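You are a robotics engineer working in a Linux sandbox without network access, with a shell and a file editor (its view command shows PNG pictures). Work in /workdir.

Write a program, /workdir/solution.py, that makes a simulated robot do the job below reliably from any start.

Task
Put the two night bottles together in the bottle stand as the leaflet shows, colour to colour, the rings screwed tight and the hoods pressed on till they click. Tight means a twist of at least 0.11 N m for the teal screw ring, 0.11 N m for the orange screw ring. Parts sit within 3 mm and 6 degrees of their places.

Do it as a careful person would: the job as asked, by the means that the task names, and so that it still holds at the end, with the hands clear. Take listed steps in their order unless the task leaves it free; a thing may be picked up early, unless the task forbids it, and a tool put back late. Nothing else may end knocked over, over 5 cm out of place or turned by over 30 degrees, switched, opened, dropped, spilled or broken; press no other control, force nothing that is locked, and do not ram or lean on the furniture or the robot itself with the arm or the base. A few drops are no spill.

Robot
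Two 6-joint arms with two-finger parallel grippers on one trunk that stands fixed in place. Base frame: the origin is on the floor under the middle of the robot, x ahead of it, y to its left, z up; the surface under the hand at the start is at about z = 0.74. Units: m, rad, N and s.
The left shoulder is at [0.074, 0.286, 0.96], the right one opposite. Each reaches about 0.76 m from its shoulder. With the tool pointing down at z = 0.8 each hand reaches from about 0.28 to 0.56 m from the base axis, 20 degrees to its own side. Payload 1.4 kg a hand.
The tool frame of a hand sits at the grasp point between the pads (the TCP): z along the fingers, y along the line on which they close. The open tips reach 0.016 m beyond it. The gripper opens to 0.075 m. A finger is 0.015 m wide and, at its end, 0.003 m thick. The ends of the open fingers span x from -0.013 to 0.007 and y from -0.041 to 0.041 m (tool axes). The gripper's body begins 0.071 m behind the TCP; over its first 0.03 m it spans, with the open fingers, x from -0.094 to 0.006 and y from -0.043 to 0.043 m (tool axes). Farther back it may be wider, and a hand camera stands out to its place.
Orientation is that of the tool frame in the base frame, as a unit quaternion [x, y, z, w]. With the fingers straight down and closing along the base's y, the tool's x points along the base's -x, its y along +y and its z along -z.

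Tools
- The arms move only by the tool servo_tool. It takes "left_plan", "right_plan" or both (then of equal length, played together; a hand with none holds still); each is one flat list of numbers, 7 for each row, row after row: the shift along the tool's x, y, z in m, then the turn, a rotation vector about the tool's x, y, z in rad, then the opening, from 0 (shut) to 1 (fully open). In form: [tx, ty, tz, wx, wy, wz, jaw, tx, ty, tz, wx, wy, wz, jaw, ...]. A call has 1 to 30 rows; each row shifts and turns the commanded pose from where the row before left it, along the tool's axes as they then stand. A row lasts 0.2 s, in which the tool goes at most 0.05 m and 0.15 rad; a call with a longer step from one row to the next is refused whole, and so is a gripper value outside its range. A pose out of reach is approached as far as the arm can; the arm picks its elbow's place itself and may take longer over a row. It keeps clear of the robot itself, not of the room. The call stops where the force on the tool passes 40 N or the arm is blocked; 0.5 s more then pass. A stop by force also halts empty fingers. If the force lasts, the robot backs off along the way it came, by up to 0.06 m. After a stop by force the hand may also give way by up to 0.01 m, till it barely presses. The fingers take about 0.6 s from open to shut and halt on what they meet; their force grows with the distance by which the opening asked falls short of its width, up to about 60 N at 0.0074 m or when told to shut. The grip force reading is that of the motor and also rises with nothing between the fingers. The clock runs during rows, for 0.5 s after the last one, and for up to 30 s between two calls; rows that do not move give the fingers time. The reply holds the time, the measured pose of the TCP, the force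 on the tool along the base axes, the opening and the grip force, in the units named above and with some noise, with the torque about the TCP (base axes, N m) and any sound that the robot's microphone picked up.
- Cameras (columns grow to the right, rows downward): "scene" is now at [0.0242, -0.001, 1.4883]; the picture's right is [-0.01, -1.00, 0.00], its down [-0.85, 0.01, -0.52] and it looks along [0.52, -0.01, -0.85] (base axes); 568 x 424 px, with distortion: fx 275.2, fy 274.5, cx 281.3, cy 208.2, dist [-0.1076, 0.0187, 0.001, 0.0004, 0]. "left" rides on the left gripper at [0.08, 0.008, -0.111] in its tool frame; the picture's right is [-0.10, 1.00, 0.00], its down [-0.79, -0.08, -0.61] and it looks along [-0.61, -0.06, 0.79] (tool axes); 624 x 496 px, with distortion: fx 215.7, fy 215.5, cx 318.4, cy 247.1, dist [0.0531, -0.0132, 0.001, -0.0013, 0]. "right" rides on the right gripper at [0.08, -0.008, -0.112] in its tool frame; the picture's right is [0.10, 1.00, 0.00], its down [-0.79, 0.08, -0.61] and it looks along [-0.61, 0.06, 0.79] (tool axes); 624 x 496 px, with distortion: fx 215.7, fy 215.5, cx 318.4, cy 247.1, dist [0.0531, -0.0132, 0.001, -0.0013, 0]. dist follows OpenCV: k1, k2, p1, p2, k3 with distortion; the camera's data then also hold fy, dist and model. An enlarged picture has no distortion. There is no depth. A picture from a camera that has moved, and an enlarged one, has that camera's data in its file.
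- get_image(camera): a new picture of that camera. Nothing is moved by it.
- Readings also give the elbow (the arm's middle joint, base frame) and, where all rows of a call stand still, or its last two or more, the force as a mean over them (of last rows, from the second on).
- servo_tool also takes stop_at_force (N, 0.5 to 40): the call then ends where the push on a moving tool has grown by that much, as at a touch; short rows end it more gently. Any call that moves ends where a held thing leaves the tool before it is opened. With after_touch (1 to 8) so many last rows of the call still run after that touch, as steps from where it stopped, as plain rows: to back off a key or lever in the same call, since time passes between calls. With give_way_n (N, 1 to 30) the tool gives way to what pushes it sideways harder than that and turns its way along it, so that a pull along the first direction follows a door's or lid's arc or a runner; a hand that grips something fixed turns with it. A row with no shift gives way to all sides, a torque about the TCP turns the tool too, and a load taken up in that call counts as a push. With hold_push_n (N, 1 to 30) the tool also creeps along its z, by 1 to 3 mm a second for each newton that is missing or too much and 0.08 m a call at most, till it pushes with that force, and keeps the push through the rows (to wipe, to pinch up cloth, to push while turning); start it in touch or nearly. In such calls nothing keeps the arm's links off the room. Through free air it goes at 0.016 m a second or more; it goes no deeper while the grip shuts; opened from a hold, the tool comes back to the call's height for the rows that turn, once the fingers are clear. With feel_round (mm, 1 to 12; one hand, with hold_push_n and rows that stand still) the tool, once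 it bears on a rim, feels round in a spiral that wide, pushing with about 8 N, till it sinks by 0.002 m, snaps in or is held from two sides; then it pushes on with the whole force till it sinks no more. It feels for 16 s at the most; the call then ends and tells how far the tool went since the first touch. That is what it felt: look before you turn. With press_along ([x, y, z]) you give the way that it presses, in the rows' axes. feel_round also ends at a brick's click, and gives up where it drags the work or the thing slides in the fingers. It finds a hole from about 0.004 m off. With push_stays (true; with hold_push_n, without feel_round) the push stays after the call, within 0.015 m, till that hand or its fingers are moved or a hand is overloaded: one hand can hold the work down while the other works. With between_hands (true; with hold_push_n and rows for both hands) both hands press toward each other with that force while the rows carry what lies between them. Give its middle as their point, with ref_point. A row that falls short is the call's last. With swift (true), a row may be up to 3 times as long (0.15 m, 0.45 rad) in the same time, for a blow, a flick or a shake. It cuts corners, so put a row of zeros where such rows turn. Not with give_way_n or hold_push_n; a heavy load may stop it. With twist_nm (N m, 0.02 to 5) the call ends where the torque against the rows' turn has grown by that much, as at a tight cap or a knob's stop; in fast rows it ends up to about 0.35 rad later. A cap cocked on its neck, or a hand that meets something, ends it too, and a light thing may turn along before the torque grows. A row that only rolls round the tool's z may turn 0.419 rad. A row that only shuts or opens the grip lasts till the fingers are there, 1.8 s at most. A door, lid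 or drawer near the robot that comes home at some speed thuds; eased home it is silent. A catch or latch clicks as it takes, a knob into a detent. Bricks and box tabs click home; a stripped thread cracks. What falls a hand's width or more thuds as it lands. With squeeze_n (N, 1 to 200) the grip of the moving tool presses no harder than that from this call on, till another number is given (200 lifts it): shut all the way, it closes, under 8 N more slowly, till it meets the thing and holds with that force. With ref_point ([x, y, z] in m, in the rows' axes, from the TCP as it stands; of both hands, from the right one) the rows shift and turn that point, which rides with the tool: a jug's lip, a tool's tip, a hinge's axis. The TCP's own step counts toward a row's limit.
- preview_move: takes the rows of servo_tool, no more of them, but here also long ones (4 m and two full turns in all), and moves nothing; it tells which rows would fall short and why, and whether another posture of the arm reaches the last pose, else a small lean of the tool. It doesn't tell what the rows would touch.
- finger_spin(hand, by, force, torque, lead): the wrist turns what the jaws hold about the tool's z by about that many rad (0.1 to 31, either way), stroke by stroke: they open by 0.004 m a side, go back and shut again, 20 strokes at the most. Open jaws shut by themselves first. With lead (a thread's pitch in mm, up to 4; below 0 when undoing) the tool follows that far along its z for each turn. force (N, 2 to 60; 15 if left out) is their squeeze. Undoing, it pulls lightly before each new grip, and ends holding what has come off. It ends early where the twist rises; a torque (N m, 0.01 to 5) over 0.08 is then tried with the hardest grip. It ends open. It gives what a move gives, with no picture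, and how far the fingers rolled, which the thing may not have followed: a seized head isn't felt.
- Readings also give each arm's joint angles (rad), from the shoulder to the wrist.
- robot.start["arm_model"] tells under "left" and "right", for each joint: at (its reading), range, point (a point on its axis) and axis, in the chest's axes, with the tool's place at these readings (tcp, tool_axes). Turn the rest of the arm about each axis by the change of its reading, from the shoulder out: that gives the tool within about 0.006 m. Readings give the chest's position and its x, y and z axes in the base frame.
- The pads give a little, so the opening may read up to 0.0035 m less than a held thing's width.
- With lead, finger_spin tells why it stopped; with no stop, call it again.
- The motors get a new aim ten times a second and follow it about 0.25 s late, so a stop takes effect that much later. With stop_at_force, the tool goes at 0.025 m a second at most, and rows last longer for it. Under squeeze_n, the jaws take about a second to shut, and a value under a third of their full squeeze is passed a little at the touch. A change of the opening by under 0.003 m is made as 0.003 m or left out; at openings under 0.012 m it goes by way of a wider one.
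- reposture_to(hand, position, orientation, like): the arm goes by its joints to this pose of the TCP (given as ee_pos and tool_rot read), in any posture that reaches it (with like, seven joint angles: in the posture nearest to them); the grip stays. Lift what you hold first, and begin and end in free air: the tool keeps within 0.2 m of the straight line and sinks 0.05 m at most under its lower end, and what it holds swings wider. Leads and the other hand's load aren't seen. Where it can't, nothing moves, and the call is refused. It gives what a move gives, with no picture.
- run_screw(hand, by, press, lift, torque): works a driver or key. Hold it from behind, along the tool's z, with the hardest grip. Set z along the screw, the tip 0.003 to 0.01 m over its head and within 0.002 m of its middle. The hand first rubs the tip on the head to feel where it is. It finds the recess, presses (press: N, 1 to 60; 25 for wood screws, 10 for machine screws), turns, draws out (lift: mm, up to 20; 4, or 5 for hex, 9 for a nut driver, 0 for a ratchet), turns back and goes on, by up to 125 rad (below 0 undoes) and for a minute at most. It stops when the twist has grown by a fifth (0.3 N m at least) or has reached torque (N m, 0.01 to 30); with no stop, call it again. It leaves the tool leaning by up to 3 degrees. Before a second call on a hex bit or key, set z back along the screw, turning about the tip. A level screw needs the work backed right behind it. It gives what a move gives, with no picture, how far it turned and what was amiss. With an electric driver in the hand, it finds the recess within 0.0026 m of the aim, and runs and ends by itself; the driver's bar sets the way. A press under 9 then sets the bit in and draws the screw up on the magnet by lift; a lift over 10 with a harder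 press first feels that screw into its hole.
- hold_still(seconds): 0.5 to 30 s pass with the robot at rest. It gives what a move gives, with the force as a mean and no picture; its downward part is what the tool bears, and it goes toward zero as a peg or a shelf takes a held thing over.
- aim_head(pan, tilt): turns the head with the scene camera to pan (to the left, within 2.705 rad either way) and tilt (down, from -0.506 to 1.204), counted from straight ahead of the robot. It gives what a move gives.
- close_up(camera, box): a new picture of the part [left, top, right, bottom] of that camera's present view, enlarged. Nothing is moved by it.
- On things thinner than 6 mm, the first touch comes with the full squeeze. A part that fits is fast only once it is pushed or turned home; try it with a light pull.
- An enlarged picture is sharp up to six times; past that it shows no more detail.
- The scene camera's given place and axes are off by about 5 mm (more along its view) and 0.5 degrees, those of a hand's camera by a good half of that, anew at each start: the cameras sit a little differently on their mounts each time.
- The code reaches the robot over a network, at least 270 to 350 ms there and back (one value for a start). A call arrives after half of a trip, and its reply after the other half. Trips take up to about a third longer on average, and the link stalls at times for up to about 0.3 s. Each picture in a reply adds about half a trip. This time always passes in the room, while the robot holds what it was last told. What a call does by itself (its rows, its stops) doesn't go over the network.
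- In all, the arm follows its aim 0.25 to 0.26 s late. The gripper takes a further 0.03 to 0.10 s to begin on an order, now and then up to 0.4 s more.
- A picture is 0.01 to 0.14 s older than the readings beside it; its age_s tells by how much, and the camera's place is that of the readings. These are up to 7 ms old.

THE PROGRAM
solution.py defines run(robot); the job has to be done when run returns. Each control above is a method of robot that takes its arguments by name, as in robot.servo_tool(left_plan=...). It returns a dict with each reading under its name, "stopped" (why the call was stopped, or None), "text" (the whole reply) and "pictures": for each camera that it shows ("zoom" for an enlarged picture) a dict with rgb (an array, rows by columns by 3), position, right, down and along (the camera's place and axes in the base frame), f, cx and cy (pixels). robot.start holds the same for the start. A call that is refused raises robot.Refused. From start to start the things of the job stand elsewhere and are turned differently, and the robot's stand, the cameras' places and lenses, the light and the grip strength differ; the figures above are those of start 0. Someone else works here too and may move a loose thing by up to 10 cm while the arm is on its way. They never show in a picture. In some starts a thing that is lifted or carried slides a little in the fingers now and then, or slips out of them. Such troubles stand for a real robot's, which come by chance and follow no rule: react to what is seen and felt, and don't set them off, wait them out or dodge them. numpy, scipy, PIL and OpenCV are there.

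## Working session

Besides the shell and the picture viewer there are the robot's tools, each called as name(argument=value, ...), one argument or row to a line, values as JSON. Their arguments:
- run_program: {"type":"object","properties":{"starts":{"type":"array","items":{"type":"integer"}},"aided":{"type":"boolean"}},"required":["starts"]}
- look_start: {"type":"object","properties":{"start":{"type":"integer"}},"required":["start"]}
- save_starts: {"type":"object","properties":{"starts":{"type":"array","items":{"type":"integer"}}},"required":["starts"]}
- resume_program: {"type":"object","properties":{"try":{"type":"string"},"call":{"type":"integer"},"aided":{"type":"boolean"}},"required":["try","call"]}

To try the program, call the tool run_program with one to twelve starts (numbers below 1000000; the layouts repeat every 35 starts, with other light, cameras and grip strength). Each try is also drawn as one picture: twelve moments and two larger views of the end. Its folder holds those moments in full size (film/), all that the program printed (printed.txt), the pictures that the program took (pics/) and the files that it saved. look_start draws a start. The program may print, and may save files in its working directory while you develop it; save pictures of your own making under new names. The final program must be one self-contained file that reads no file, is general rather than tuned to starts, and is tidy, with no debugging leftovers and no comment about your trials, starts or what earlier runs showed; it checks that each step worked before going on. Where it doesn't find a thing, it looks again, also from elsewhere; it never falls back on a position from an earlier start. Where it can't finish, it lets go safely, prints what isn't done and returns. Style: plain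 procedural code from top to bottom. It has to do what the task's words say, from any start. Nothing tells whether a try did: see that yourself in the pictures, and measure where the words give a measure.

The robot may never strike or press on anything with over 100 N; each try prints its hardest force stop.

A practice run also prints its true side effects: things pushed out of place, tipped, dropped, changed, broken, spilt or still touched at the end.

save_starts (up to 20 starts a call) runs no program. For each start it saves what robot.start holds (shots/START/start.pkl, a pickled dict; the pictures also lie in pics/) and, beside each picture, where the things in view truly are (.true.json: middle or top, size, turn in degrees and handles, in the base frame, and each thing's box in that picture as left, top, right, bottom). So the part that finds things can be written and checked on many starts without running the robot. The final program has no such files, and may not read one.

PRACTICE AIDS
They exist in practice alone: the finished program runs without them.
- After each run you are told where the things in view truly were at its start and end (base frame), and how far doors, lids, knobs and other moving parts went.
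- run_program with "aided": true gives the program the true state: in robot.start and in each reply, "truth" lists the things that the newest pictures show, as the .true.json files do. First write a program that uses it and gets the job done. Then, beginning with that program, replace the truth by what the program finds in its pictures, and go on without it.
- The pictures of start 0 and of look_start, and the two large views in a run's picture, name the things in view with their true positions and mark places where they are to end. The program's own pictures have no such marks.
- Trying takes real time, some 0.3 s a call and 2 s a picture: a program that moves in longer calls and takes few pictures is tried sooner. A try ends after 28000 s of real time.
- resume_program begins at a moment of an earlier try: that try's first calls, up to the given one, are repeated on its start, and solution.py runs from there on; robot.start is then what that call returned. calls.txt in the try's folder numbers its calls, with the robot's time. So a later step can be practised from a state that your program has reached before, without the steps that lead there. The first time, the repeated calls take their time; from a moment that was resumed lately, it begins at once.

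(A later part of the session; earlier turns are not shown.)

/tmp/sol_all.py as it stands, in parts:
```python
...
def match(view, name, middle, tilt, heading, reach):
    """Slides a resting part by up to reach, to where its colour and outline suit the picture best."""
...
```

```bash
cd /workdir; cat src/e_search.py src/f_plan.py
```

```text
# ---------------------------------------------------------------- searching the table

def ramp(x, low, high):
    return np.clip((x - low) / (high - low), 0, 1)


def table_grid(x, y, step):
    return np.stack(np.meshgrid(np.arange(*x, step), np.arange(*y, step), [TABLE], indexing="ij"), -1)[:, :, 0]


def material_maps(view):
    """How much each pixel looks like each material, judged against the colour of the table."""
    logs = np.log(view.rgb + 8)
    grid = table_grid((0.28, 0.72), (-0.55, 0.55), 0.01).reshape(-1, 3)
    grid = grid[in_picture(view, grid)]
    red, green, blue = np.moveaxis(logs - np.median(sample(logs, project(view, grid)[None])[0], axis=0), -1, 0)
    cold, bluish = ramp(green - red, 0.35, 0.5), ramp(blue - green, 0.4, 0.5)
    maps = {"blue": cold * bluish, "teal": cold * (1 - bluish), "orange": ramp(red - blue, 0.15, 0.3),
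            "pale": ramp(blue - red, 0.12, 0.24) * (1 - cold) * ramp(green, 0.0, 0.2)}
    for colour in COLOURS:
        maps[f"{colour} glass"] = cv2.morphologyEx(maps["pale"] + maps[colour], cv2.MORPH_CLOSE, np.ones((4, 4)))
    return maps


def evidence(view, kind, colour=None):
    """Where the picture shows the material of a part, and where nothing else explains the picture."""
    material = {"tube": "blue", "teat": "pale", "sleeve": "pale", "bottle": f"{colour} glass"}.get(kind, colour)
    free = view.free if material in ("blue", colour) else view.free * view.off_plates
    return view.maps[material] * free, free


def find_leaflet(view):
    """Finds the leaflet's lower edge, a long pale line on the table. Returns its middle and axes."""
    grid = table_grid((0.5, 1.0), (-0.65, 0.65), 0.004)
    pale = sample(material_maps(view)["pale"], project(view, grid))
    cells = np.stack(np.mgrid[-30:31, -62:63], -1) * 0.004
    found = []
    for yaw in np.radians(np.arange(-24, 25)):
        R = rot(UP * yaw)
        depth, across = np.moveaxis(np.abs(cells @ R[:2, :2] - [0.008, 0]), -1, 0)
        inner = (depth < 0.008) & (across < LEAFLET[1] / 2)
        outer = (depth < 0.024) & (across < LEAFLET[1] / 2 + 0.016) & ~inner & (cells @ R[:2, 0] < 0.016)
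        score = cv2.filter2D(pale, -1, inner / inner.sum() - outer / outer.sum())[10:95]
        found.append((score.max(), grid[10:95].reshape(-1, 3)[score.argmax()], R))
    return max(found, key=lambda f: f[0])[1:]


def resting(kind, middle, tilt, heading):
    """The pose of a part that rests on the table with its middle over this point."""
    shape = SHAPES[kind]
    R = rot(np.array([-np.sin(heading), np.cos(heading), 0]) * tilt)
    foot = middle - R[:, 2] * shape.height / 2
    return np.r_[foot[:2], TABLE - (shape.skin @ R[2]).min() * (tilt > 0)], R


def silhouette(view, skin, p, R):
    """Pixels that a thing covers, pixels just outside it, and the spacing of both."""
    cell = 0.002 * view.f[0] / np.linalg.norm(p - view.p)
    uv = project(view, p + skin @ R.T) / cell
    corner = uv.min(0) - 4
    mask = np.zeros((uv.max(0) - corner + 5).astype(int), np.uint8)
    mask[tuple((uv - corner + 0.5).astype(int).T)] = 1
    mask = cv2.morphologyEx(mask, cv2.MORPH_CLOSE, np.ones((2, 2)))
    rim = cv2.dilate(mask, np.ones((5, 5))) > cv2.dilate(mask, np.ones((3, 3)))
    return [(np.argwhere(cells) + corner - 0.5) * cell for cells in (cv2.erode(mask, np.ones((3, 3))), rim)] + [cell]


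def claim(view, name):
    """Marks the pixels of a known part as explained."""
    p, R, _ = frame(name)
    if in_picture(view, p, -60):
        inside, _, cell = silhouette(view, SHAPES[S.parts[name].kind].skin, p, R)
        for u, v in inside:
            cv2.circle(view.free, (round(u), round(v)), round(2 * cell), 0, -1)
    kind = S.parts[name].kind
    if kind in PLATES and plate_pose(kind) and in_picture(view, p, -200):
        p, R = plate_pose(kind)
        corners = np.array([(x, y, z) for x in (-0.5, 0.5) for y in (-0.5, 0.5) for z in (0, 1)]) * PLATES[kind][:3]
        cv2.fillConvexPoly(view.off_plates, cv2.convexHull(project(view, p + corners @ R.T).astype(np.int32)), 0)


def cover(view, material, free, skin, p, R, reach, least_seen=0.5):
    """Slides a thing by up to reach. Returns the shifts, in m and in pixels, and how well each suits its colour."""
    shifts = np.stack(np.mgrid[-8:9, -8:9, :1], -1).reshape(-1, 3) * reach / 8
    middle = p + R @ skin.mean(0)
    pixels = (project(view, middle + shifts) - project(view, middle))[:, None]
    inside, outside = (cells[::len(cells) // 120 + 1] + pixels for cells in silhouette(view, skin, p, R)[:2])
    fill = sample(material, inside).mean(1) / np.maximum(sample(free, inside).mean(1), least_seen)
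    return shifts, pixels, fill - sample(material, outside).mean(1)


def match(view, name, middle, tilt, heading, reach):
    """Slides a resting part by up to reach, to where its colour and outline suit the picture best."""
    kind = S.parts[name].kind
    p, R = resting(kind, middle, tilt, heading)
    result = SimpleNamespace(score=0.0, view=view, name=name, middle=middle, tilt=tilt, heading=heading)
    points, tangents, _ = visible_outline(view, name, p, R)
    if len(points) >= 20:
        every = len(points) // 80 + 1
        uv, normal, _ = outline_in_picture(view, points[::every], tangents[::every])
        shifts, pixels, score = cover(view, *evidence(view, kind, S.parts[name].colour), SHAPES[kind].skin, p, R, reach)
        score *= 0.4 + 0.6 * np.minimum(edge_strength(view, uv + pixels, normal[None]) / 0.05, 1).mean(1)
        result.score, result.middle = score.max(), middle + shifts[score.argmax()]
    return result


def patches(view, material, height, radius):
    """Points at this height over the table where the picture shows a patch of the material."""
    grid = table_grid(*TABLE_AREA, 0.004) + UP * height
    mass = sample(material, project(view, grid)) * in_picture(view, grid)
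    mass = cv2.GaussianBlur(mass, (0, 0), radius * 150) - cv2.GaussianBlur(mass, (0, 0), radius * 450)
    peaks = (mass == cv2.dilate(mass, np.ones((9, 9)))) & (mass > 0.15)
    return grid[peaks][np.argsort(-mass[peaks])[:6]]


def find_holder(views):
    """Finds the tube holder by its pale silhouette, and notes its two sleeves."""
    length, width, thickness, _ = PLATES["sleeve"]
    plate = np.mgrid[-length / 2:length / 2:0.002, -width / 2:width / 2:0.002, :thickness:3j].reshape(3, -1).T
    sleeves = np.array([[-0.03, 0, 0], [0.03, 0, 0]])
    skin = np.vstack([plate, *(SHAPES["sleeve"].skin + at for at in sleeves)])
    found = [(0.0,)]
    for view in views:
        material, free = evidence(view, "sleeve")
        for peak in patches(view, material, 0.01, 0.04):
            for heading in np.radians(np.arange(0, 180, 7.5)):
                p, R = peak - UP * 0.01, rot(UP * heading)
                shifts, _, score = cover(view, material, free, skin, p, R, 0.024, least_seen=0.9)
                found.append((score.max(), p + shifts[score.argmax()], R, view))
    best = max(found, key=lambda f: f[0])
    if best[0] > 0.65:
        for colour, at in zip(COLOURS, sleeves):
            accept(f"{colour} sleeve", best[1] + best[2] @ at, np.eye(3), best[3], views)


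def refine(guess):
    for reach, swing in ((0.008, 0.14), (0.003, 0.06)):
        guess = max((match(guess.view, guess.name, guess.middle, guess.tilt, guess.heading + turn, reach)
                     for turn in ((-swing, 0, swing) if np.sin(guess.tilt) > 0.1 else (0,))), key=lambda g: g.score)
    return guess


def guesses(view, name, tilts):
    """The best match of a part at each unexplained patch of its colour, for each tilt."""
    kind, found = S.parts[name].kind, []
    for tilt in np.radians(tilts):
        p, R = resting(kind, np.zeros(3), tilt, 0)
        height = p[2] - TABLE + R[2, 2] * SHAPES[kind].height * (0.8 if kind == "tube" else 0.5)
        for peak in patches(view, evidence(view, kind, S.parts[name].colour)[0], height, SHAPES[kind].radius):
            headings = np.arange(16 if np.sin(tilt) > 0.1 else 1) * np.pi / 8
            best = max((match(view, name, peak, tilt, heading, 0.028) for heading in headings), key=lambda g: g.score)
            if best.score > 0.25:
                found.append(refine(best))
    return found


def put_resting(name, p, R):
    lying = abs(R[2, 2]) < 0.99
    put_part(name, None, p, [0.006, 0.006] + ([0.003, 0.08, 0.08] if lying else [0.0003, 0.003, 0.003]), R)


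def accept(name, p, R, view, views):
    """Notes a part that was found in one of the views, and marks it as explained in all of them."""
    put_resting(name, p, R)
    observe(view, [name])
    for other in views:
        claim(aim(other), name)


def merit(guess):
    """Weighs a guess by its colour match and by how closely its outline can be fitted."""
    put_resting(guess.name, *resting(S.parts[guess.name].kind, guess.middle, guess.tilt, guess.heading))
    fit = fit_part(guess.view, guess.name)
    S.parts[guess.name].known = False
    return guess.score + (fit.quality if fit else 0) - (0.1 if guess.tilt else 0)


def socket_spots(view, socket, twin):
    """Where a socket may be: beside its twin if that is known, else under any patch of its colour."""
    if S.parts[twin].known:
        return [frame(twin)[0] + rot(UP * angle)[:, 0] * SOCKETS_APART for angle in np.radians(np.arange(0, 360, 8))]
    material = evidence(view, "socket", S.parts[socket].colour)[0]
    return [guess.middle for guess in guesses(view, socket, (0,))] + \
        [peak for height in (0.105, 0.13) for peak in patches(view, material, height, 0.028)]


def find_stack(views):
    """Finds one socket that is partly hidden by what stands in it, by the outlines of all those parts."""
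    before, sockets, found = (S.x, S.P), [f"{colour} socket" for colour in COLOURS], [(0.0,)]
    for view, (socket, twin) in product(views, (sockets, sockets[::-1])):
        stack = stack_of(socket)
        for spot in socket_spots(aim(view), socket, twin) if stack[1:] and not S.parts[socket].known else ():
            put_resting(socket, np.r_[spot[:2], TABLE], np.eye(3))
            observe(view, stack)
            fits = [fit for fit in (fit_part(view, name) for name in stack) if fit]
            score = sum(fit.quality * fit.count for fit in fits) / (40 + sum(fit.count for fit in fits))
            found.append((score, socket, frame(socket)[0], view))
            S.x, S.P, S.parts[socket].known = before[0].copy(), before[1].copy(), False
    best = max(found, key=lambda f: f[0])
    if best[0] > 0.5:
        accept(*best[1:3], np.eye(3), best[3], views)


def search_kind(views, kind, tilts, least):
    missing = [name for name, part in S.parts.items() if part.kind == kind and not part.known]
    found = [guess for view in views for name in missing for guess in guesses(view, name, tilts)]
    while found:
        best = max(found, key=lambda g: g.score)
        if best.score < least:
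            break
        if len(tilts) > 1:
            best = max((g for g in found if g.name == best.name and g.score > best.score - 0.15), key=merit)
        accept(best.name, *resting(kind, best.middle, best.tilt, best.heading), best.view, views)
        found = [refine(g) if np.linalg.norm((g.middle - best.middle)[:2]) < 0.1 else g
                 for g in found if g.name != best.name]


def search(views):
    """Looks in these views for all the parts whose place is not known, the clear ones first."""
    for view in views:
        view.maps = material_maps(aim(view))
        view.free, view.off_plates = np.ones((2, *view.size[::-1]), np.float32)
        cv2.fillPoly(view.free, [project(view, leaflet_corners()).astype(np.int32)], 0)
        for name in S.parts:
            if located(name):
                claim(view, name)
    for _ in COLOURS:
        find_stack(views)
    for kind in ("socket", "hood", "ring", "tube", "teat", "bottle"):
        search_kind(views, kind, (0,), 0.85)
    if plate_pose("sleeve") is None:
        find_holder(views)
    for kind in ("socket", "hood", "ring", "tube", "bottle", "teat"):
        search_kind(views, kind, (0, *TILTS.get(kind, ())), 0.6)


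def plate_pose(kind):
    """The middle and the axes of the plate under the sockets or the sleeves; None if it is not known."""
    if not all(S.parts[f"{colour} {kind}"].known for colour in COLOURS):
        return None
    a, b = (frame(f"{colour} {kind}")[0] for colour in COLOURS)
    R = rot(UP * np.arctan2(b[1] - a[1], b[0] - a[0]))
    return (a + b) / 2 - R[:, 1] * (0.006 if kind == "socket" else 0), R


def leaflet_corners():
    p, R = S.leaflet
    return p + np.array([(LEAFLET[0] * up, LEAFLET[1] / 2 * side, LEAFLET[2] * up)
                         for up, side in ((0, 1), (0, -1), (1, -1), (1, 1))]) @ R.T


# ---------------------------------------------------------------- planning

AZIMUTHS = np.radians(np.arange(0, 360, 10))
CRUISE = TABLE + 0.118      # over this height the hands clear whatever stands loose on the table
FAR = 0.03                  # clearances are not worked out beyond this


def piece_points(slabs, spacing):
    """Points on the surface of a convex piece of the gripper."""
    points = []
    for a, b in zip(slabs, slabs[1:]):
        for t in np.linspace(0, 1, int(abs(a[0] - b[0]) / spacing) + 2):
            z, x0, x1, y0, y1 = np.add(np.multiply(a, 1 - t), np.multiply(b, t))
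            xs, ys = (np.linspace(low, high, int((high - low) / spacing) + 2) for low, high in ((x0, x1), (y0, y1)))
            points += [(x, y, z) for x in xs for y in ys if t == 0 or x in xs[[0, -1]] or y in ys[[0, -1]]]
    return np.array(points) / 1000


FINGER_POINTS = np.vstack([piece_points(slabs, spacing) for slabs, spacing in zip(FINGER_PIECES, (6, 10, 22))])
BODY_POINTS = np.vstack([piece_points(slabs, 16) for slabs in BODY_PIECES])


def gripper_points(opening):
    finger = FINGER_POINTS + [0, opening / 2, 0]
    return np.vstack([finger, finger * [1, -1, 1], BODY_POINTS]).astype(np.float32)


def part_distance(kind, local):
    table = SHAPES[kind].distance
    r = np.minimum(np.hypot(local[..., 0], local[..., 1]) * 1000 + 0.5, table.shape[1] - 1)
    return table[np.clip(local[..., 2] * 1000 + 40.5, 0, len(table) - 1).astype(int), r.astype(int)]


def free_distance(points, skip=()):
    """How far points are from the nearest obstacle over the table, up to FAR."""
    flat = points.reshape(-1, 3)
    x, y, z = np.ascontiguousarray(flat.T)
    distance = np.minimum(np.maximum(x - 0.18, z - 0.9), FAR)
    distance = np.minimum(distance, np.maximum(np.hypot(x - 0.06, np.abs(y) - 0.3) - 0.07, z - 1.02))
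    if S.leaflet is not None:
        depth, across, height = ((flat - S.leaflet[0]) @ S.leaflet[1]).T
        face = (height * LEAFLET[0] - depth * LEAFLET[2]) / np.hypot(LEAFLET[0], LEAFLET[2])
        distance = np.minimum(distance, np.max([face, np.abs(across) - LEAFLET[1] / 2, height - LEAFLET[2]], 0) - 0.006)
    for kind, (length, width, thickness, corner) in PLATES.items():
        if plate_pose(kind):
            p, R = plate_pose(kind)
            near = np.flatnonzero(z < TABLE + thickness + FAR)
            local = (flat[near] - p) @ R
            aside = np.linalg.norm(np.maximum(np.abs(local[:, :2]) - [length / 2, width / 2] + corner, 0), axis=1)
            distance[near] = np.minimum(distance[near], np.maximum(aside - corner, local[:, 2] - thickness))
    for name, part in S.parts.items():
        if located(name) and name not in skip and part.parent not in SIDE:
            p, R, _ = frame(name)
            shape = SHAPES[part.kind]
            middle, bound = p + R[:, 2] * shape.height / 2, np.hypot(shape.radius, shape.height / 2) + FAR
            near = np.flatnonzero((np.abs(x - middle[0]) < bound) & (np.abs(y - middle[1]) < bound)
                                  & (z < middle[2] + bound))
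            distance[near] = np.minimum(distance[near], part_distance(part.kind, (flat[near] - p) @ R))
    return distance.reshape(points.shape[:-1])


def placed(points, p, R):
    """Points of the tool frame in the base frame, for each of the poses p, R."""
    return p[..., None, :].astype(np.float32) + points @ np.swapaxes(R, -1, -2).astype(np.float32)


def reach_margin(hand, p, R):
    """How far the arm is from its nearest limit at these poses, in rad, allowing for its readings' error."""
    offsets, _, tool_shift, tool_turn, base_shift = np.split(S.x[S.block[hand]], [6, 9, 12, 15])
    joints, spare = solve_arm(hand, p - R @ tool_shift - base_shift, R @ rot(-tool_turn))
    return np.minimum(np.minimum(joints - offsets - JOINT_LOW, JOINT_HIGH - joints + offsets).min(-1), spare * 4.5)


def way_in(R):
    """The direction, nearest to the vertical, in which open jaws can leave what lies between them."""
    return unit(UP - R[..., 1] * R[..., 2:, 1])


def hover_rise(hand, p, R, least):
    """How far over p the tool hovers: by least, and on to the cruising height as far as the arm reaches."""
    heights = np.linspace(max(least, CRUISE - p[2] - (moving_points(hand) @ R[2]).min()), least, 8)
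    margins = reach_margin(hand, p + heights[:, None] * UP, np.broadcast_to(R, (8, 3, 3)))
    return heights[np.argmax(np.minimum(margins, 0.08))]


def grip_table(grip):
    """Tool poses for a grip, in the part's frame, by lean and azimuth."""
    height, width, _, leans = GRIPS[grip]
    R = tool_axes(AZIMUTHS, leans[:, None])
    overlap = np.minimum(0.003 + 0.005 * ramp(np.abs(leans), 0.8, 1.5), width / 3)
    on_axis = np.stack([0.0007 + 0.003 * np.sin(leans), 0 * leans, 0.016 - overlap], -1)
    p = -np.einsum("laij,lj->lai", R, on_axis)
    p[..., 2] = height - (R[..., 2, :] @ np.array([[0.0065, 0, 0.016], [-0.005, 0, 0.016]]).T).min(-1)
    return p, R


def rate(hand, p, R, opening, rise, skip):
    """The cost of working at each of these tool poses and of rising from it; infinite where it can't be done."""
    way = way_in(R)
    margin = np.min([reach_margin(hand, p + shift, R) for shift in (-0.004 * UP, way * 0.04, UP * rise)], 0)
    points = gripper_points(opening)
    need = np.interp(points[:, 2], [-0.06, 0.01], [0.007, 0.002])
    over_table = (p[..., 2:] + R[..., 2, :] @ points.T - TABLE - need).min(-1)
    able = (margin > 0.03) & (way[..., 2] > 0.5) & (R[..., 2, 2] < 0.1) & (over_table > -0.0035)
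    path = p[able][:, None] + way[able][:, None] * np.array([0, 0.012, 0.03, 0.055])[:, None]
    cloud = placed(points, path, R[able][:, None])
    room = (free_distance(cloud, skip) - need).min((1, 2), initial=FAR)
    room = np.minimum(room, np.maximum(4 * over_table[able], over_table[able] - 0.0015) + 0.002)
    slant = np.arccos(np.clip(-R[able][:, 2, 2], -1, 1))
    cost = np.full(able.shape, np.inf)
    tightness = np.where(room > -0.007, 2 * ramp(-room, -0.014, 0) ** 2 + 2000 * np.maximum(-room, 0), np.inf)
    cost[able] = (tightness + 0.06 / (margin[able] - 0.025) + slant * (slant + 0.3 + (R[able][:, 2, 0] > 0))
                  + 2 * R[able][:, 2, 1] ** 2 + 0.1 * np.abs(solve_arm(hand, p[able], R[able])[0][:, 5]))
    return cost


def jaw_widths(grip):
    """Openings for going round a part: a roomy one and one for tight places."""
    widest = 2 * SHAPES[grip].radius if grip in SHAPES else 0
    return min(OPEN, max(GRIPS[grip][1] + 0.022, widest + 0.014)), GRIPS[grip][1] + 0.009


def stack_of(name):
    """The socket that a part belongs on, and what is seated there."""
    names = [f"{S.parts[name].colour} {kind}" for kind in SEATS]
    return [f"{S.parts[name].colour} socket", *(other for other in names if S.parts[other].seated and other != name)]


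def seat_of(name):
    """A part's place on the stand: its pose there, what it rests on and goes down past, and how far."""
    below, height, depth, close = SEATS[S.parts[name].kind]
    base = f"{S.parts[name].colour} {below}"
    return SimpleNamespace(pose=lambda: (frame(base)[0] + UP * height, np.eye(3)), base=base, support=stack_of(name),
                           depth=depth, close=close, cost=0.0)


def spot_for(p, R, height, cost):
    """A place over the table, in the form that seat_of gives, with the cost of the work that is left from there."""
    return SimpleNamespace(pose=lambda: (p + UP * height, R), support=[], depth=0.02, cost=cost + 100 * height)


def rate_grips(hand, grip, pose, opening, rise, skip):
    """The cost of each tool pose of grip_table on a part at this pose."""
    p, R = grip_table(grip)
    return rate(hand, pose[0] + p @ pose[1].T, pose[1] @ R, opening, rise, skip)


def cheapest(plans):
    return min((plan for plan in plans if plan and np.isfinite(plan.cost)), key=lambda plan: plan.cost, default=None)


def rate_picks(name, pose, grips):
    """The cost of every way to pick up a part at this pose, by hand, grip and opening."""
    skip = [name, *stack_of(name)] if S.parts[name].parent in S.parts else [name]
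    return {(hand, grip, opening): rate_grips(hand, grip, pose, opening, 0.045, skip) + extra
            for hand in SIDE for grip in grips for opening, extra in zip(jaw_widths(grip), (0, 0.8))}


def plan_move(name, picks, place):
    """The best of these picks for taking a part to the place; None if there is none."""
    plans, there = [], {}
    for (hand, grip, opening), cost in picks.items():
        if np.isfinite(cost).any():
            if (hand, grip) not in there:
                there[hand, grip] = rate_grips(hand, grip, place.pose(), jaw_widths(grip)[1], place.depth + 0.015,
                                               [name, *place.support]).min(1, keepdims=True)
            total = cost + there[hand, grip] + place.cost
            best = np.unravel_index(total.argmin(), total.shape)
            plans.append(SimpleNamespace(cost=total[best], hand=hand, grip=grip, opening=opening, index=best))
    return cheapest(plans)


def free_spots(name):
    """Points on the table that have room round them, the best first."""
    grid = table_grid((0.3, 0.56), (-0.42, 0.43), 0.02).reshape(-1, 3)
    room = np.full(len(grid), 0.13)
    for other, part in S.parts.items():
        if other != name and part.known and part.parent is None:
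            size = {"socket": 0.06, "sleeve": 0.04}.get(part.kind, 0.03)
            room = np.minimum(room, np.linalg.norm((grid - middle_of(other))[:, :2], axis=1) - size)
    merit, spots = room - 0.15 * np.linalg.norm(grid - [0.42, 0, TABLE], axis=1), []
    while len(spots) < 5 and merit.max() > -0.01:
        spots.append(grid[merit.argmax()])
        merit[np.linalg.norm(grid - spots[-1], axis=1) < 0.12] = -1
    return spots


def stopovers(name):
    """Places where a part can be let go on the table, by the cost of taking it on from there to its seat."""
    kind, stops = S.parts[name].kind, []
    for spot, (tilt, ways) in product(free_spots(name), RELEASES[kind].items()):
        for heading in np.radians(np.arange(0, 360, 30)):
            if tilt or not heading:
                pose = resting(kind, spot, np.radians(tilt), heading)
                onward = plan_move(name, rate_picks(name, pose, [kind]), seat_of(name))
                cost = onward.cost + 0.5 if onward else 20 + tilt / 30
            stops += [spot_for(*resting(kind, spot, np.radians(held), heading), height, cost + abs(held - tilt) / 30)
                      for held, height in ways if held or not heading]
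    return sorted(stops, key=lambda stop: stop.cost)


def plan_pick(name):
    """How to pick a part up, and where to put it down first if it can't go to its seat in that grip."""
    kind, pose = S.parts[name].kind, frame(name)[:2]
    picks = rate_picks(name, pose, [kind])
    best, stops = plan_move(name, picks, seat_of(name)), None
    if best is None or best.cost > 4.5:
        picks.update(rate_picks(name, pose, SPARE_GRIPS.get(kind, ())))
        least = min(cost.min() for cost in picks.values())
        candidates = stopovers(name) if least + 2 < (best.cost if best else np.inf) else []
        for stop in candidates:
            plan = plan_move(name, picks, stop) if best is None or least + stop.cost + 0.5 < best.cost else None
            if plan and (best is None or plan.cost < best.cost):
                best, stops = plan, candidates
    require(best is not None, f"the {name} can't be reached")
    return best, stops


def held_by(hand):
    return next((name for name, part in S.parts.items() if part.known and part.parent == hand), None)


def moving_points(hand):
    """Points of the gripper and of what it holds, in the tool frame."""
    points, name = gripper_points(S.reply[hand + "_opening"]), held_by(hand)
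    if name is None:
        return points
    (p, R, _), (foot, axes, _) = frame(hand), frame(name)
    return np.vstack([points, (foot + SHAPES[S.parts[name].kind].skin[::17] @ axes.T - p) @ R]).astype(np.float32)


def raised(hand, p, R, rise):
    """The joints' readings for a pose that is raised, and drawn towards the shoulder as far as that takes."""
    spots = p + UP * rise + np.arange(0, 0.25 if rise else 0.01, 0.01)[:, None] * unit((shoulder(hand) - p) * [1, 1, 0])
    margins = reach_margin(hand, spots, np.broadcast_to(R, (len(spots), 3, 3)))
    joints = solve_arm(hand, *reading_for(hand, spots[np.argmax(np.minimum(margins, 0.06))], R))[0]
    return np.clip(joints, JOINT_LOW + 0.02, JOINT_HIGH - 0.02)


def plan_route(hand, p, R):
    """Poses to command for a path to p, R that is straight in the joints, by way of higher poses if need be."""
    (now, turned, _), read, routes = frame(hand), S.arms[hand].read, []
    points = ((placed(moving_points(hand), now, turned) - read[0]) @ read[1]).astype(np.float32)
    for first, second in ((0, 0), (0.03, 0.03), (0.07, 0), (0, 0.07), (0.07, 0.07), (0.12, 0.12), (0.18, 0.18)):
        stations = [S.arms[hand].joints, raised(hand, now, turned, first), raised(hand, p, R, second),
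                    raised(hand, p, R, 0)]
        joints = np.vstack([np.linspace(a, b, int(np.abs(b - a).max() / 0.03) + 2)
                            for a, b in zip(stations, stations[1:])])
        spots, axes = (np.array(column) for column in zip(*(arm_frames(hand, q)[2:] for q in joints)))
        cloud = placed(points, spots, axes)
        room = np.minimum(free_distance(cloud), cloud[..., 2] - CRUISE + FAR).min(1)
        steps = np.maximum(np.linalg.norm(np.diff(spots, axis=0), axis=1), 0.3 * np.abs(np.diff(joints, axis=0)).max(1))
        gone = np.r_[0, np.cumsum(steps)]
        wanted = np.minimum(np.minimum(room[0] + 0.2 * gone, room[-1] + 0.2 * (gone[-1] - gone)) - 0.004, 0.022)
        marks = np.searchsorted(gone, np.linspace(0, gone[-1], int(gone[-1] / 0.03) + 2)[1:-1])
        routes.append(((room - wanted).min(), [(spots[i], axes[i]) for i in [*marks, -1]]))
        if routes[-1][0] >= 0:
            break
    return max(routes, key=lambda route: route[0])[1]
```

```bash
cd /workdir; cat dev/stub.py; cat dev/devrun.py; ls runs | tail -60 | tr '\n' ' '
```

```text
import sys; sys.path.insert(0,'/workdir/dev')
from devrun import run
"""development wrapper: the real program plus logging, overlays and checkpoints"""
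import sys,traceback,builtins;sys.path.insert(0,'/workdir/dev')
import load
from load import *
G=load.__dict__
LOG=None
def log(*a):
    LOG.write(f'#{S.robot.n} '+' '.join(str(x) for x in a)+'\n');LOG.flush()
class Log:
    def __init__(s,robot,n=0): s.r=robot;s.start=robot.start;s.Refused=robot.Refused;s.n=n;s.truth=robot.start.get('truth');s.f=open('texts.txt','w')
    def __getattr__(s,name):
        def f(**k):
            s.n+=1
            r=getattr(s.r,name)(**k)
            if r.get('truth'): s.truth=r['truth']
            s.f.write(f"#{s.n} {name} { {a:(b if not a.endswith('_plan') else (len(b)//7,np.round(np.reshape(b,(-1,7))[:,:6].sum(0),4).tolist(),b[-1])) for a,b in k.items()} }\n{r['text']}\n\n");s.f.flush()
            extra=[l for l in r['text'].split('\n') if l and not l.startswith(('left_','right_','time_s','chest','head','left joints','right joints'))]
            if extra and name not in('get_image','close_up'): log('  TEXT',' '.join(extra)[:260])
            return r
        return f
mm=lambda v:np.round(np.asarray(v)*1000,1).tolist()
def checkpoint(tag=''):
    d={k:v for k,v in S.__dict__.items() if k not in('robot','whole')}
    d['reply']={k:v for k,v in d['reply'].items() if k!='pictures'}
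    d['whole']={c:SimpleNamespace(**{k:x for k,x in v.__dict__.items() if k not in('rgb','gx','gy','maps','free','off_plates')}) for c,v in S.whole.items()}
    pickle.dump(d,open(f'state_{S.robot.n}.pkl','wb'));log('CHECKPOINT',tag,'t',S.reply['time_s'],'cpu %.0f'%time.process_time())
def terr(n):
    if not S.robot.truth or not located(n): return ''
    c=middle_of(n);T=[t for t in S.robot.truth if t['name'].split()[-1]==S.parts[n].kind]
    if not T: return ''
    t=min(T,key=lambda t:np.linalg.norm(c-t['centre']));return 'true %s t%d est-true %s'%(np.round(np.array(t['centre'])*1000).astype(int).tolist(),t['tilt'],mm(c-t['centre']))
def wrap(name,before=None,after=None):
    f=G[name]
    def g(*a,**k):
        if before: before(*a,**k)
        r=f(*a,**k)
        if after: after(r,*a,**k)
        return r
    G[name]=g
def st(h):
    r=S.reply;return 'F %s T %s o %s/%s'%(np.round(r.get(h+'_mean force',r[h+'_ft_force']),1).tolist(),r[h+'_ft_torque'],r[h+'_opening'],r[h+'_gripper_force'])
last={}
def obs_after(f,view,names):
    last['f']=f
    if not hasattr(view,'tag'): view.tag=S.robot.n if not any(v is view for v in last.get('views',[])) else S.robot.n-len(last['views'])+1+[v is view for v in last['views']].index(True);view.fits={}
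    view.fits.update(f)
    if not last.get('quiet'): cv2.imwrite(f'o{view.tag:03d}.jpg',draw(view,view.fits))
def fs(views=None):
    F=[getattr(v,'fits',{}) for v in last['views']] if views is None else [last['f']]
    return ' | '.join(' '.join('%s:%.2f/%d%s'%(n[0]+n.split()[1][:3],f.quality,f.surprise,'' if f.good else '!') for n,f in fits.items()) for fits in F)
def state():
    d={k:v for k,v in S.__dict__.items() if k not in('robot','whole')}
    d['reply']={k:v for k,v in d['reply'].items() if k!='pictures'}
    return d
def cal(n):
    if os.path.exists('/workdir/dev/CAL'):
        V=[{k:(x.astype(np.float16) if k=='rgb' else x) for k,x in v.__dict__.items() if k not in('gx','gy','fits')} for v in last['views']]
        pickle.dump((n,state(),V,S.robot.truth),open(f'cal_{S.robot.n:03d}.pkl','wb'))
def inst():
    wrap('observe',after=obs_after)
    wrap('close_views',after=lambda r,h,n:last.update(views=r,fits=[]))
    def looked(r,h,n,*a):
        for v in last['views']:
            f=fit_part(v,n)
            if f and hasattr(v,'fits'): v.fits[n]=f
            if hasattr(v,'fits'): cv2.imwrite(f'o{v.tag:03d}.jpg',draw(v,v.fits))
        log(' look',r,n,fs(),'x',mm(S.x[S.block[n]][:3]) if S.parts[n].parent else '',np.round(np.degrees(S.x[S.block[n]][3:]),1).tolist(),terr(n));cal(n)
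    wrap('look_closely',after=looked)
    wrap('refit',before=lambda *a:last.update(quiet=1),after=lambda *a:last.update(quiet=0))
    wrap('watch',after=lambda r,h,n:log(' watch',S.arms[OTHER[h]].watching))
    wrap('press_home',after=lambda r,h:log('  pressed',mm(frame(h)[0]),st(h),S.clicks))
    wrap('observe_all',after=lambda f,v,n:last.update(f=f))
    wrap('check_table',after=lambda r,v:log(' check',v.camera,fs(1),'missing',missing() if len(missing())<12 else 'all'))
    wrap('search',after=lambda r,v:log(' search',v[0].camera,'missing',missing()))
    wrap('accept',after=lambda r,n,*a:log('  found',n,mm(middle_of(n)),'tilt %d'%np.degrees(np.arccos(frame(n)[1][2,2])),terr(n)))
    wrap('observe_fingers',after=lambda f,v:log(' fingers',v.camera,f,mm(S.x[S.block[v.camera+' camera']])))
    wrap('next_step',before=lambda:checkpoint('next '+still_to_do()[0]))
    wrap('seat',before=lambda n,c:log('seat',n,'cost %.1f'%c.cost))
    wrap('inspect',before=lambda n:log('inspect',n),after=lambda r,n:log('inspected',n,fs(1),terr(n)))
    wrap('put_down',before=lambda n,*a:log('put_down',n))
    wrap('pick',before=lambda n,p:log('pick',n,p.hand,p.grip,'lean',round(np.degrees(GRIPS[p.grip][3][p.index[0]])),'az',p.index[1]*10,'cost %.1f'%p.cost,'open',mm(p.opening)))
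    wrap('plan_strokes',after=lambda r,n:log('strokes',n,r.hand,np.round(np.degrees([GRIPS['ring'][3][r.lean],r.start,r.sweep]))))
    wrap('travel',after=lambda r,h,p,R:log(' travel',h,mm(p),'miss',mm(p-frame(h)[0]),st(h)))
    wrap('approach',after=lambda r,h,goal,way,end,stride,**k:log('  appr',mm(end),r,'miss',mm(goal()[0]+way*end-frame(h)[0]),'rot %.1f'%np.degrees(np.linalg.norm(rotvec(goal()[1]@frame(h)[1].T))),st(h)))
    wrap('set_jaws',after=lambda r,h,w,**k:log('  jaws',mm(w),st(h)))
    wrap('press',after=lambda r,h,f:log('  press',mm(frame(h)[0]),st(h)))
    wrap('unload',before=lambda h:log('  unload from',mm(frame(h)[0]),st(h)),after=lambda r,h:log('  unloaded',mm(frame(h)[0]),st(h)))
    wrap('bear_down',after=lambda r,h,f:log('  bear %.0f'%f,mm(frame(h)[0]),st(h)))
    wrap('rise',after=lambda r,h,*a:log('  rise',st(h)))
    def pr(*a): log('PRINT',*a);builtins.print(f'#{S.robot.n}',*a)
    G['print']=pr
def inject(seed):
    rng=np.random.default_rng(seed);todo={f'{rng.choice(COLOURS)} {k}' for k in SEATS};f=G['bring']
    def bring(hand,name,carry):
        if name not in todo: return f(hand,name,carry)
        todo.discard(name);goal,place=carry.goal,carry.place
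        G['go_over'](hand,*goal(),place.depth+0.015);G['watch'](hand,name);G['look_closely'](hand,name,0.003,0.08,place.support)
        gap=rng.uniform(place.close+0.006,place.depth+0.035);off=np.r_[rng.normal(0,0.002,2),0]*(gap>place.depth)
        G['approach'](hand,lambda:(goal()[0]+off,goal()[1]),UP,gap,0.012)
        log('DROP',name,'gap',mm(gap),'off',mm(off))
        G['set_jaws'](hand,GRIPS[S.parts[name].grip][1]+0.01,rest=2);G['set_jaws'](hand,0,rest=3)
        raise Setback('practice drop of the '+name)
    G['bring']=bring
def run(robot):
    global LOG
    LOG=open('log.txt','w');inst()
    if os.path.exists('/workdir/dev/INJECT'): inject(int(os.getcwd().split('_start')[-1]))
    s=os.getcwd().split('_start')[-1];cfg=json.load(open('/workdir/dev/resume.json')) if os.path.exists('/workdir/dev/resume.json') else {}
    try:
        if robot.start['time_s']>0.5:
            r,n,*opt=cfg[s];S.__dict__.update(pickle.load(open(f'/workdir/runs/{r}/state_{n}.pkl','rb')));S.robot=Log(robot,n)
            if opt:
                S.robot.n=opt[0]['n'];note_reply(robot.start)
                for h in SIDE: S.arms[h].command=S.arms[h].read;S.arms[h].astray=True
                if 'drop' in opt[0]:
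                    h=[h for h in SIDE if held_by(h)][0];nudge(h,np.array(opt[0]['drop']),step=0.005)
                    set_jaws(h,0.062,rest=2);set_jaws(h,0,rest=3)
                back_off()
                if 'until' in opt[0]:
                    f=G['still_to_do'];G['still_to_do']=lambda:[] if S.parts[opt[0]['until']].seated else ([] if S.robot.n>opt[0]['n']+170 else f())
            sv=S.surveyed;G['start_filter']=lambda r:None;G['get_ready']=lambda:setattr(S,'surveyed',sv);G['run'](S.robot)
        else:
            S.robot=Log(robot);G['run'](S.robot)
    except Exception:
        log(traceback.format_exc());builtins.print(traceback.format_exc()[-600:])
    log('END t',S.reply['time_s'],'cpu %.0f'%time.process_time())
032_start21 032_start31 032_start32 032_start73 032_start77 032_start8 032_start81 032_start86 032_start88 032_start97 033_start105 033_start106 033_start107 033_start108 033_start109 033_start110 033_start111 033_start112 033_start116 033_start117 033_start119 033_start131 034_start113 034_start114 034_start115 034_start118 034_start120 034_start121 034_start122 034_start123 034_start124 034_start125 034_start126 034_start127 035_start125 036_start128 036_start129 036_start130 036_start132 036_start133 036_start134 036_start135 036_start136 036_start137 036_start138 036_start139 036_start147 037_start129 038_start129 039_start129 040_start129 041_start129 042_start105 042_start106 042_start107 042_start108 042_start110 042_start133 042_start135 042_start136 
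```

```bash
cd /workdir; grep -n "teat" runs/042_start110/log.txt | head -120
```

```text
18:#11   found teal teat [471.8, 78.1, 759.0] tilt 0 true [462, 86, 759] t0 est-true [9.8, -7.9, 0.0]
19:#11   found orange teat [545.1, -164.5, 759.0] tilt 0 true [535, -157, 759] t0 est-true [10.1, -7.5, 0.0]
285:#368 CHECKPOINT next teal teat t 775.1 cpu 72
286:#368 pick teal teat left teat lean 20 az 330 cost 0.7 open 56.0
292:#379  look 0.6715046727393035 teal teat ttea:0.67/0 x  [0.4, 0.2] true [462, 86, 759] t0 est-true [8.5, -5.7, 0.3]
294:#382  look 0.6290352470050887 teal teat ttea:0.63/0 x  [0.4, 0.3] true [462, 86, 759] t0 est-true [8.4, -5.7, 0.2]
296:#386  look 0.6043689869950464 teal teat ttea:0.60/0 x  [0.3, 0.3] true [462, 86, 759] t0 est-true [8.4, -5.7, 0.2]
300:#392 seat teal teat cost 0.4
306:#398  look 0.726417263150904 teal teat tsoc:0.82/4 tbot:0.67/2 ttub:0.79/6 ttea:0.73/1 | tbot:0.57/4 ttub:0.48/8 ttea:0.61/2 x [5.8, -0.2, 20.7] [-0.0, -0.2] true [350, -40, 899] t0 est-true [7.4, -3.6, 0.5]
308:#402  look 0.7522200138449566 teal teat tsoc:0.83/4 tbot:0.64/5 ttub:0.80/0 ttea:0.75/0 | tbot:0.69/4 ttub:0.52/0 ttea:0.61/0 x [5.4, -0.2, 20.9] [-0.1, -0.2] true [352, -43, 898] t1 est-true [7.3, -2.7, -0.5]
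311:#410  look 0.4763506875734849 teal teat tsoc:0.86/5 tbot:0.64/3 ttub:0.88/0 ttea:0.49/9 | tbot:0.65/2 ttea:0.48/1 x [5.2, -0.2, 21.1] [0.0, 0.0] true [351, -42, 873] t0 est-true [7.1, -5.2, -3.9]
316:#414  look 0.7201192356105791 teal teat tsoc:0.86/6 tbot:0.65/4 ttub:0.89/0 ttea:0.72/0 | tsoc:0.90/1 tbot:0.57/1 ttub:0.79/4 ttea:0.52/0 x [-0.9, 0.7, 101.5] [0.0, 0.2] true [351, -42, 873] t0 est-true [7.1, -5.2, 0.2]
317:#414 CHECKPOINT next orange teat t 872.1 cpu 82
318:#414 pick orange teat right teat lean 20 az 10 cost 1.0 open 56.0
324:#424  look 0.6353210826605032 orange teat otea:0.64/0 x  [-0.1, 0.3] true [535, -157, 759] t0 est-true [5.3, -4.4, 0.3]
326:#427  look 0.6132294208256426 orange teat otea:0.61/0 x  [-0.2, 0.3] true [535, -157, 759] t0 est-true [5.3, -4.3, 0.3]
328:#430  look 0.5835841573442185 orange teat otea:0.58/0 x  [-0.1, 0.3] true [535, -157, 759] t0 est-true [5.3, -4.2, 0.3]
332:#435 seat orange teat cost 0.5
338:#441  look 0.724136459959359 orange teat osoc:0.93/3 obot:0.67/2 otub:0.60/1 otea:0.72/0 | obot:0.67/6 otub:0.63/1 otea:0.56/0 x [5.9, 0.1, 22.0] [0.1, -0.1] true [461, -37, 898] t1 est-true [5.7, -4.8, -0.7]
340:#443 DROP orange teat gap 19.0 off [2.4, 3.8, 0.0]
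344:#445 PRINT practice drop of the orange teat
348:#449 CHECKPOINT next orange teat t 959.4 cpu 87
360:#461  look 0.47124681895682663 orange teat osoc:0.90/2 obot:0.63/5 otub:0.75/3 otea:0.47/1 | osoc:0.48/7 obot:0.43/3 otea:0.39/4 x [-0.1, 0.4, 98.4] [-1.4, -1.1] true [351, -42, 873] t0 est-true [118.6, 4.9, -2.9]
361:#461 pick orange teat right teat lean 20 az 30 cost 1.0 open 56.0
366:#465  look 0.412180183383968 orange teat otea:0.41/0 x [-3.1, -1.8, 98.8] [-1.8, -1.3] true [351, -42, 873] t0 est-true [115.4, 2.8, -2.5]
368:#468  look 0.4378965619877683 orange teat otea:0.44/0 x [-3.0, -1.8, 98.8] [-1.3, -1.6] true [351, -42, 873] t0 est-true [115.4, 2.6, -2.4]
370:#472  look 0.3459491700620806 orange teat otea:0.35/0 x [-3.0, -1.9, 98.8] [-1.5, -1.8] true [351, -42, 873] t0 est-true [115.4, 2.6, -2.5]
373:#477 PRINT the jaws did not close on the orange teat as they should
377:#481 CHECKPOINT next orange teat t 1031.7 cpu 95
388:#492  look 0.47526811684371917 orange teat osoc:0.93/6 obot:0.58/3 otub:0.89/4 otea:0.37/0 | osoc:0.76/21 obot:0.55/12 otub:0.64/7 otea:0.48/2 x [-1.2, -1.2, 95.2] [-8.2, -0.1] true [351, -42, 873] t0 est-true [117.8, 5.7, -6.2]
389:#492 pick orange teat right teat lean 28 az 50 cost 1.1 open 56.0
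394:#496  look 0.47402781870027066 orange teat otea:0.47/0 x [-0.6, -0.3, 92.3] [-5.4, -1.0] true [351, -42, 873] t0 est-true [118.1, 5.5, -9.0]
396:#500  look 0.414553267713744 orange teat otea:0.41/0 x [-0.6, -0.4, 92.4] [-4.7, -1.0] true [351, -42, 873] t0 est-true [118.0, 5.2, -8.9]
398:#505  look 0.38598968549746665 orange teat otea:0.39/0 x [-0.7, -0.4, 92.4] [-4.7, -0.9] true [351, -42, 873] t0 est-true [118.1, 5.2, -8.9]
403:#512  look 0.45419496608266596 orange teat otea:0.45/0 x [-1.2, -0.2, 92.7] [-4.4, 1.6] true [351, -42, 873] t0 est-true [118.4, 5.3, -8.6]
407:#517 PRINT the jaws did not close on the orange teat as they should
411:#521 CHECKPOINT next orange teat t 1117.9 cpu 104
422:#533  look 0.6023652772586743 orange teat osoc:0.83/3 obot:0.58/11 otub:0.81/4 otea:0.60/0 | obot:0.55/2 otub:0.73/6 otea:0.42/6 x [0.1, -0.5, 92.6] [0.5, 0.4] true [351, -42, 873] t0 est-true [119.3, 3.2, -8.5]
```

```bash
cd /workdir; cat > dev/zdist.py <<'E'
import re,glob,collections,numpy as np
D=collections.defaultdict(list)
H={'bottle':12,'tube':33.5,'teat':102,'ring':95.5,'hood':95}
for f in sorted(glob.glob('runs/03[0-6]_*/log.txt')+glob.glob('runs/02[5-9]_*/log.txt')):
    L=open(f).read().split('\n')
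    for i,l in enumerate(L):
        m=re.match(r'#(\d+)  look ([\d.]+|True|False) (\w+) (\w+) .* x \[([-\d., ]+)\] \[([-\d., ]+)\]',l)
        if m and i+1<len(L) and ('CHECKPOINT' in L[i+1]):
            x=np.array(eval(m[5]));D[m[4]].append((x[2]-H[m[4]],np.hypot(*x[:2]),float(m[2]) if m[2][0].isdigit() else -1,f[5:-8]+'#'+m[1]))
for k,v in D.items():
    a=np.array([x[:3] for x in v]);print(k,len(a),'dz',np.round(np.percentile(a[:,0],[0,1,5,50,95,99,100]),1),'q',np.round(np.percentile(a[a[:,2]>=0,2],[0,1,5,50]),2) if (a[:,2]>=0).any() else '')
    print('  low',[(round(x[0],1),x[3]) for x in sorted(v)[:4]])
E
python dev/zdist.py; grep -h "heard" runs/03[2-6]_*/log.txt | sed 's/.*heard/heard/' | cut -c1-60 | sort | uniq -c | sort -rn | head; grep -n "thud" runs/03[2-6]_*/log.txt runs/042_*/log.txt | cut -c1-160
```

```text
bottle 120 dz [-0.4 -0.1  0.   0.4  0.9  1.1  1.1] q 
  low [(np.float64(-0.4), '030_start21#115'), (np.float64(-0.1), '027_start3#61'), (np.float64(-0.1), '030_start13#61'), (np.float64(-0.1), '034_start122#60')]
tube 118 dz [-7.2 -1.7 -1.3 -1.1 -0.8 -0.7 -0.6] q 
  low [(np.float64(-7.2), '027_start9#179'), (np.float64(-1.7), '030_start15#161'), (np.float64(-1.6), '036_start129#185'), (np.float64(-1.4), '032_start81#236')]
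teat 116 dz [-1.3 -1.2 -1.1 -0.8 -0.6 -0.4 -0.3] q 
  low [(np.float64(-1.3), '036_start135#322'), (np.float64(-1.2), '036_start138#377'), (np.float64(-1.2), '030_start15#248'), (np.float64(-1.1), '027_start12#247')]
ring 115 dz [-1.2 -1.  -0.8 -0.4  0.   0.2  0.2] q 
  low [(np.float64(-1.2), '034_start123#351'), (np.float64(-1.0), '027_start12#508'), (np.float64(-0.9), '032_start8#462'), (np.float64(-0.9), '036_start137#337')]
hood 92 dz [-2.5 -2.2 -2.  -1.5 -0.8 -0.6 -0.2] q 
  low [(np.float64(-2.5), '034_start120#683'), (np.float64(-2.2), '032_start97#598'), (np.float64(-2.1), '036_start137#571'), (np.float64(-2.1), '036_start130#680')]
     68 heard: snap
      2 heard: snap stops so far: 2
      1 heard: thud stopped in row 16 (left hand): the held thing le
runs/034_start126/log.txt:116:#150   TEXT heard: thud stopped in row 16 (left hand): the held thing left the tool; the commanded pose is now the measured one
runs/042_start106/log.txt:278:#332   TEXT heard: thud stopped in row 12 (right hand): the held thing left the tool; the commanded pose is now the measured one
runs/042_start110/log.txt:342:#445   TEXT heard: thud
runs/042_start136/log.txt:441:#550   TEXT heard: thud stopped in row 20 (right hand): the held thing left the tool; the commanded pose is now the measured one
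```

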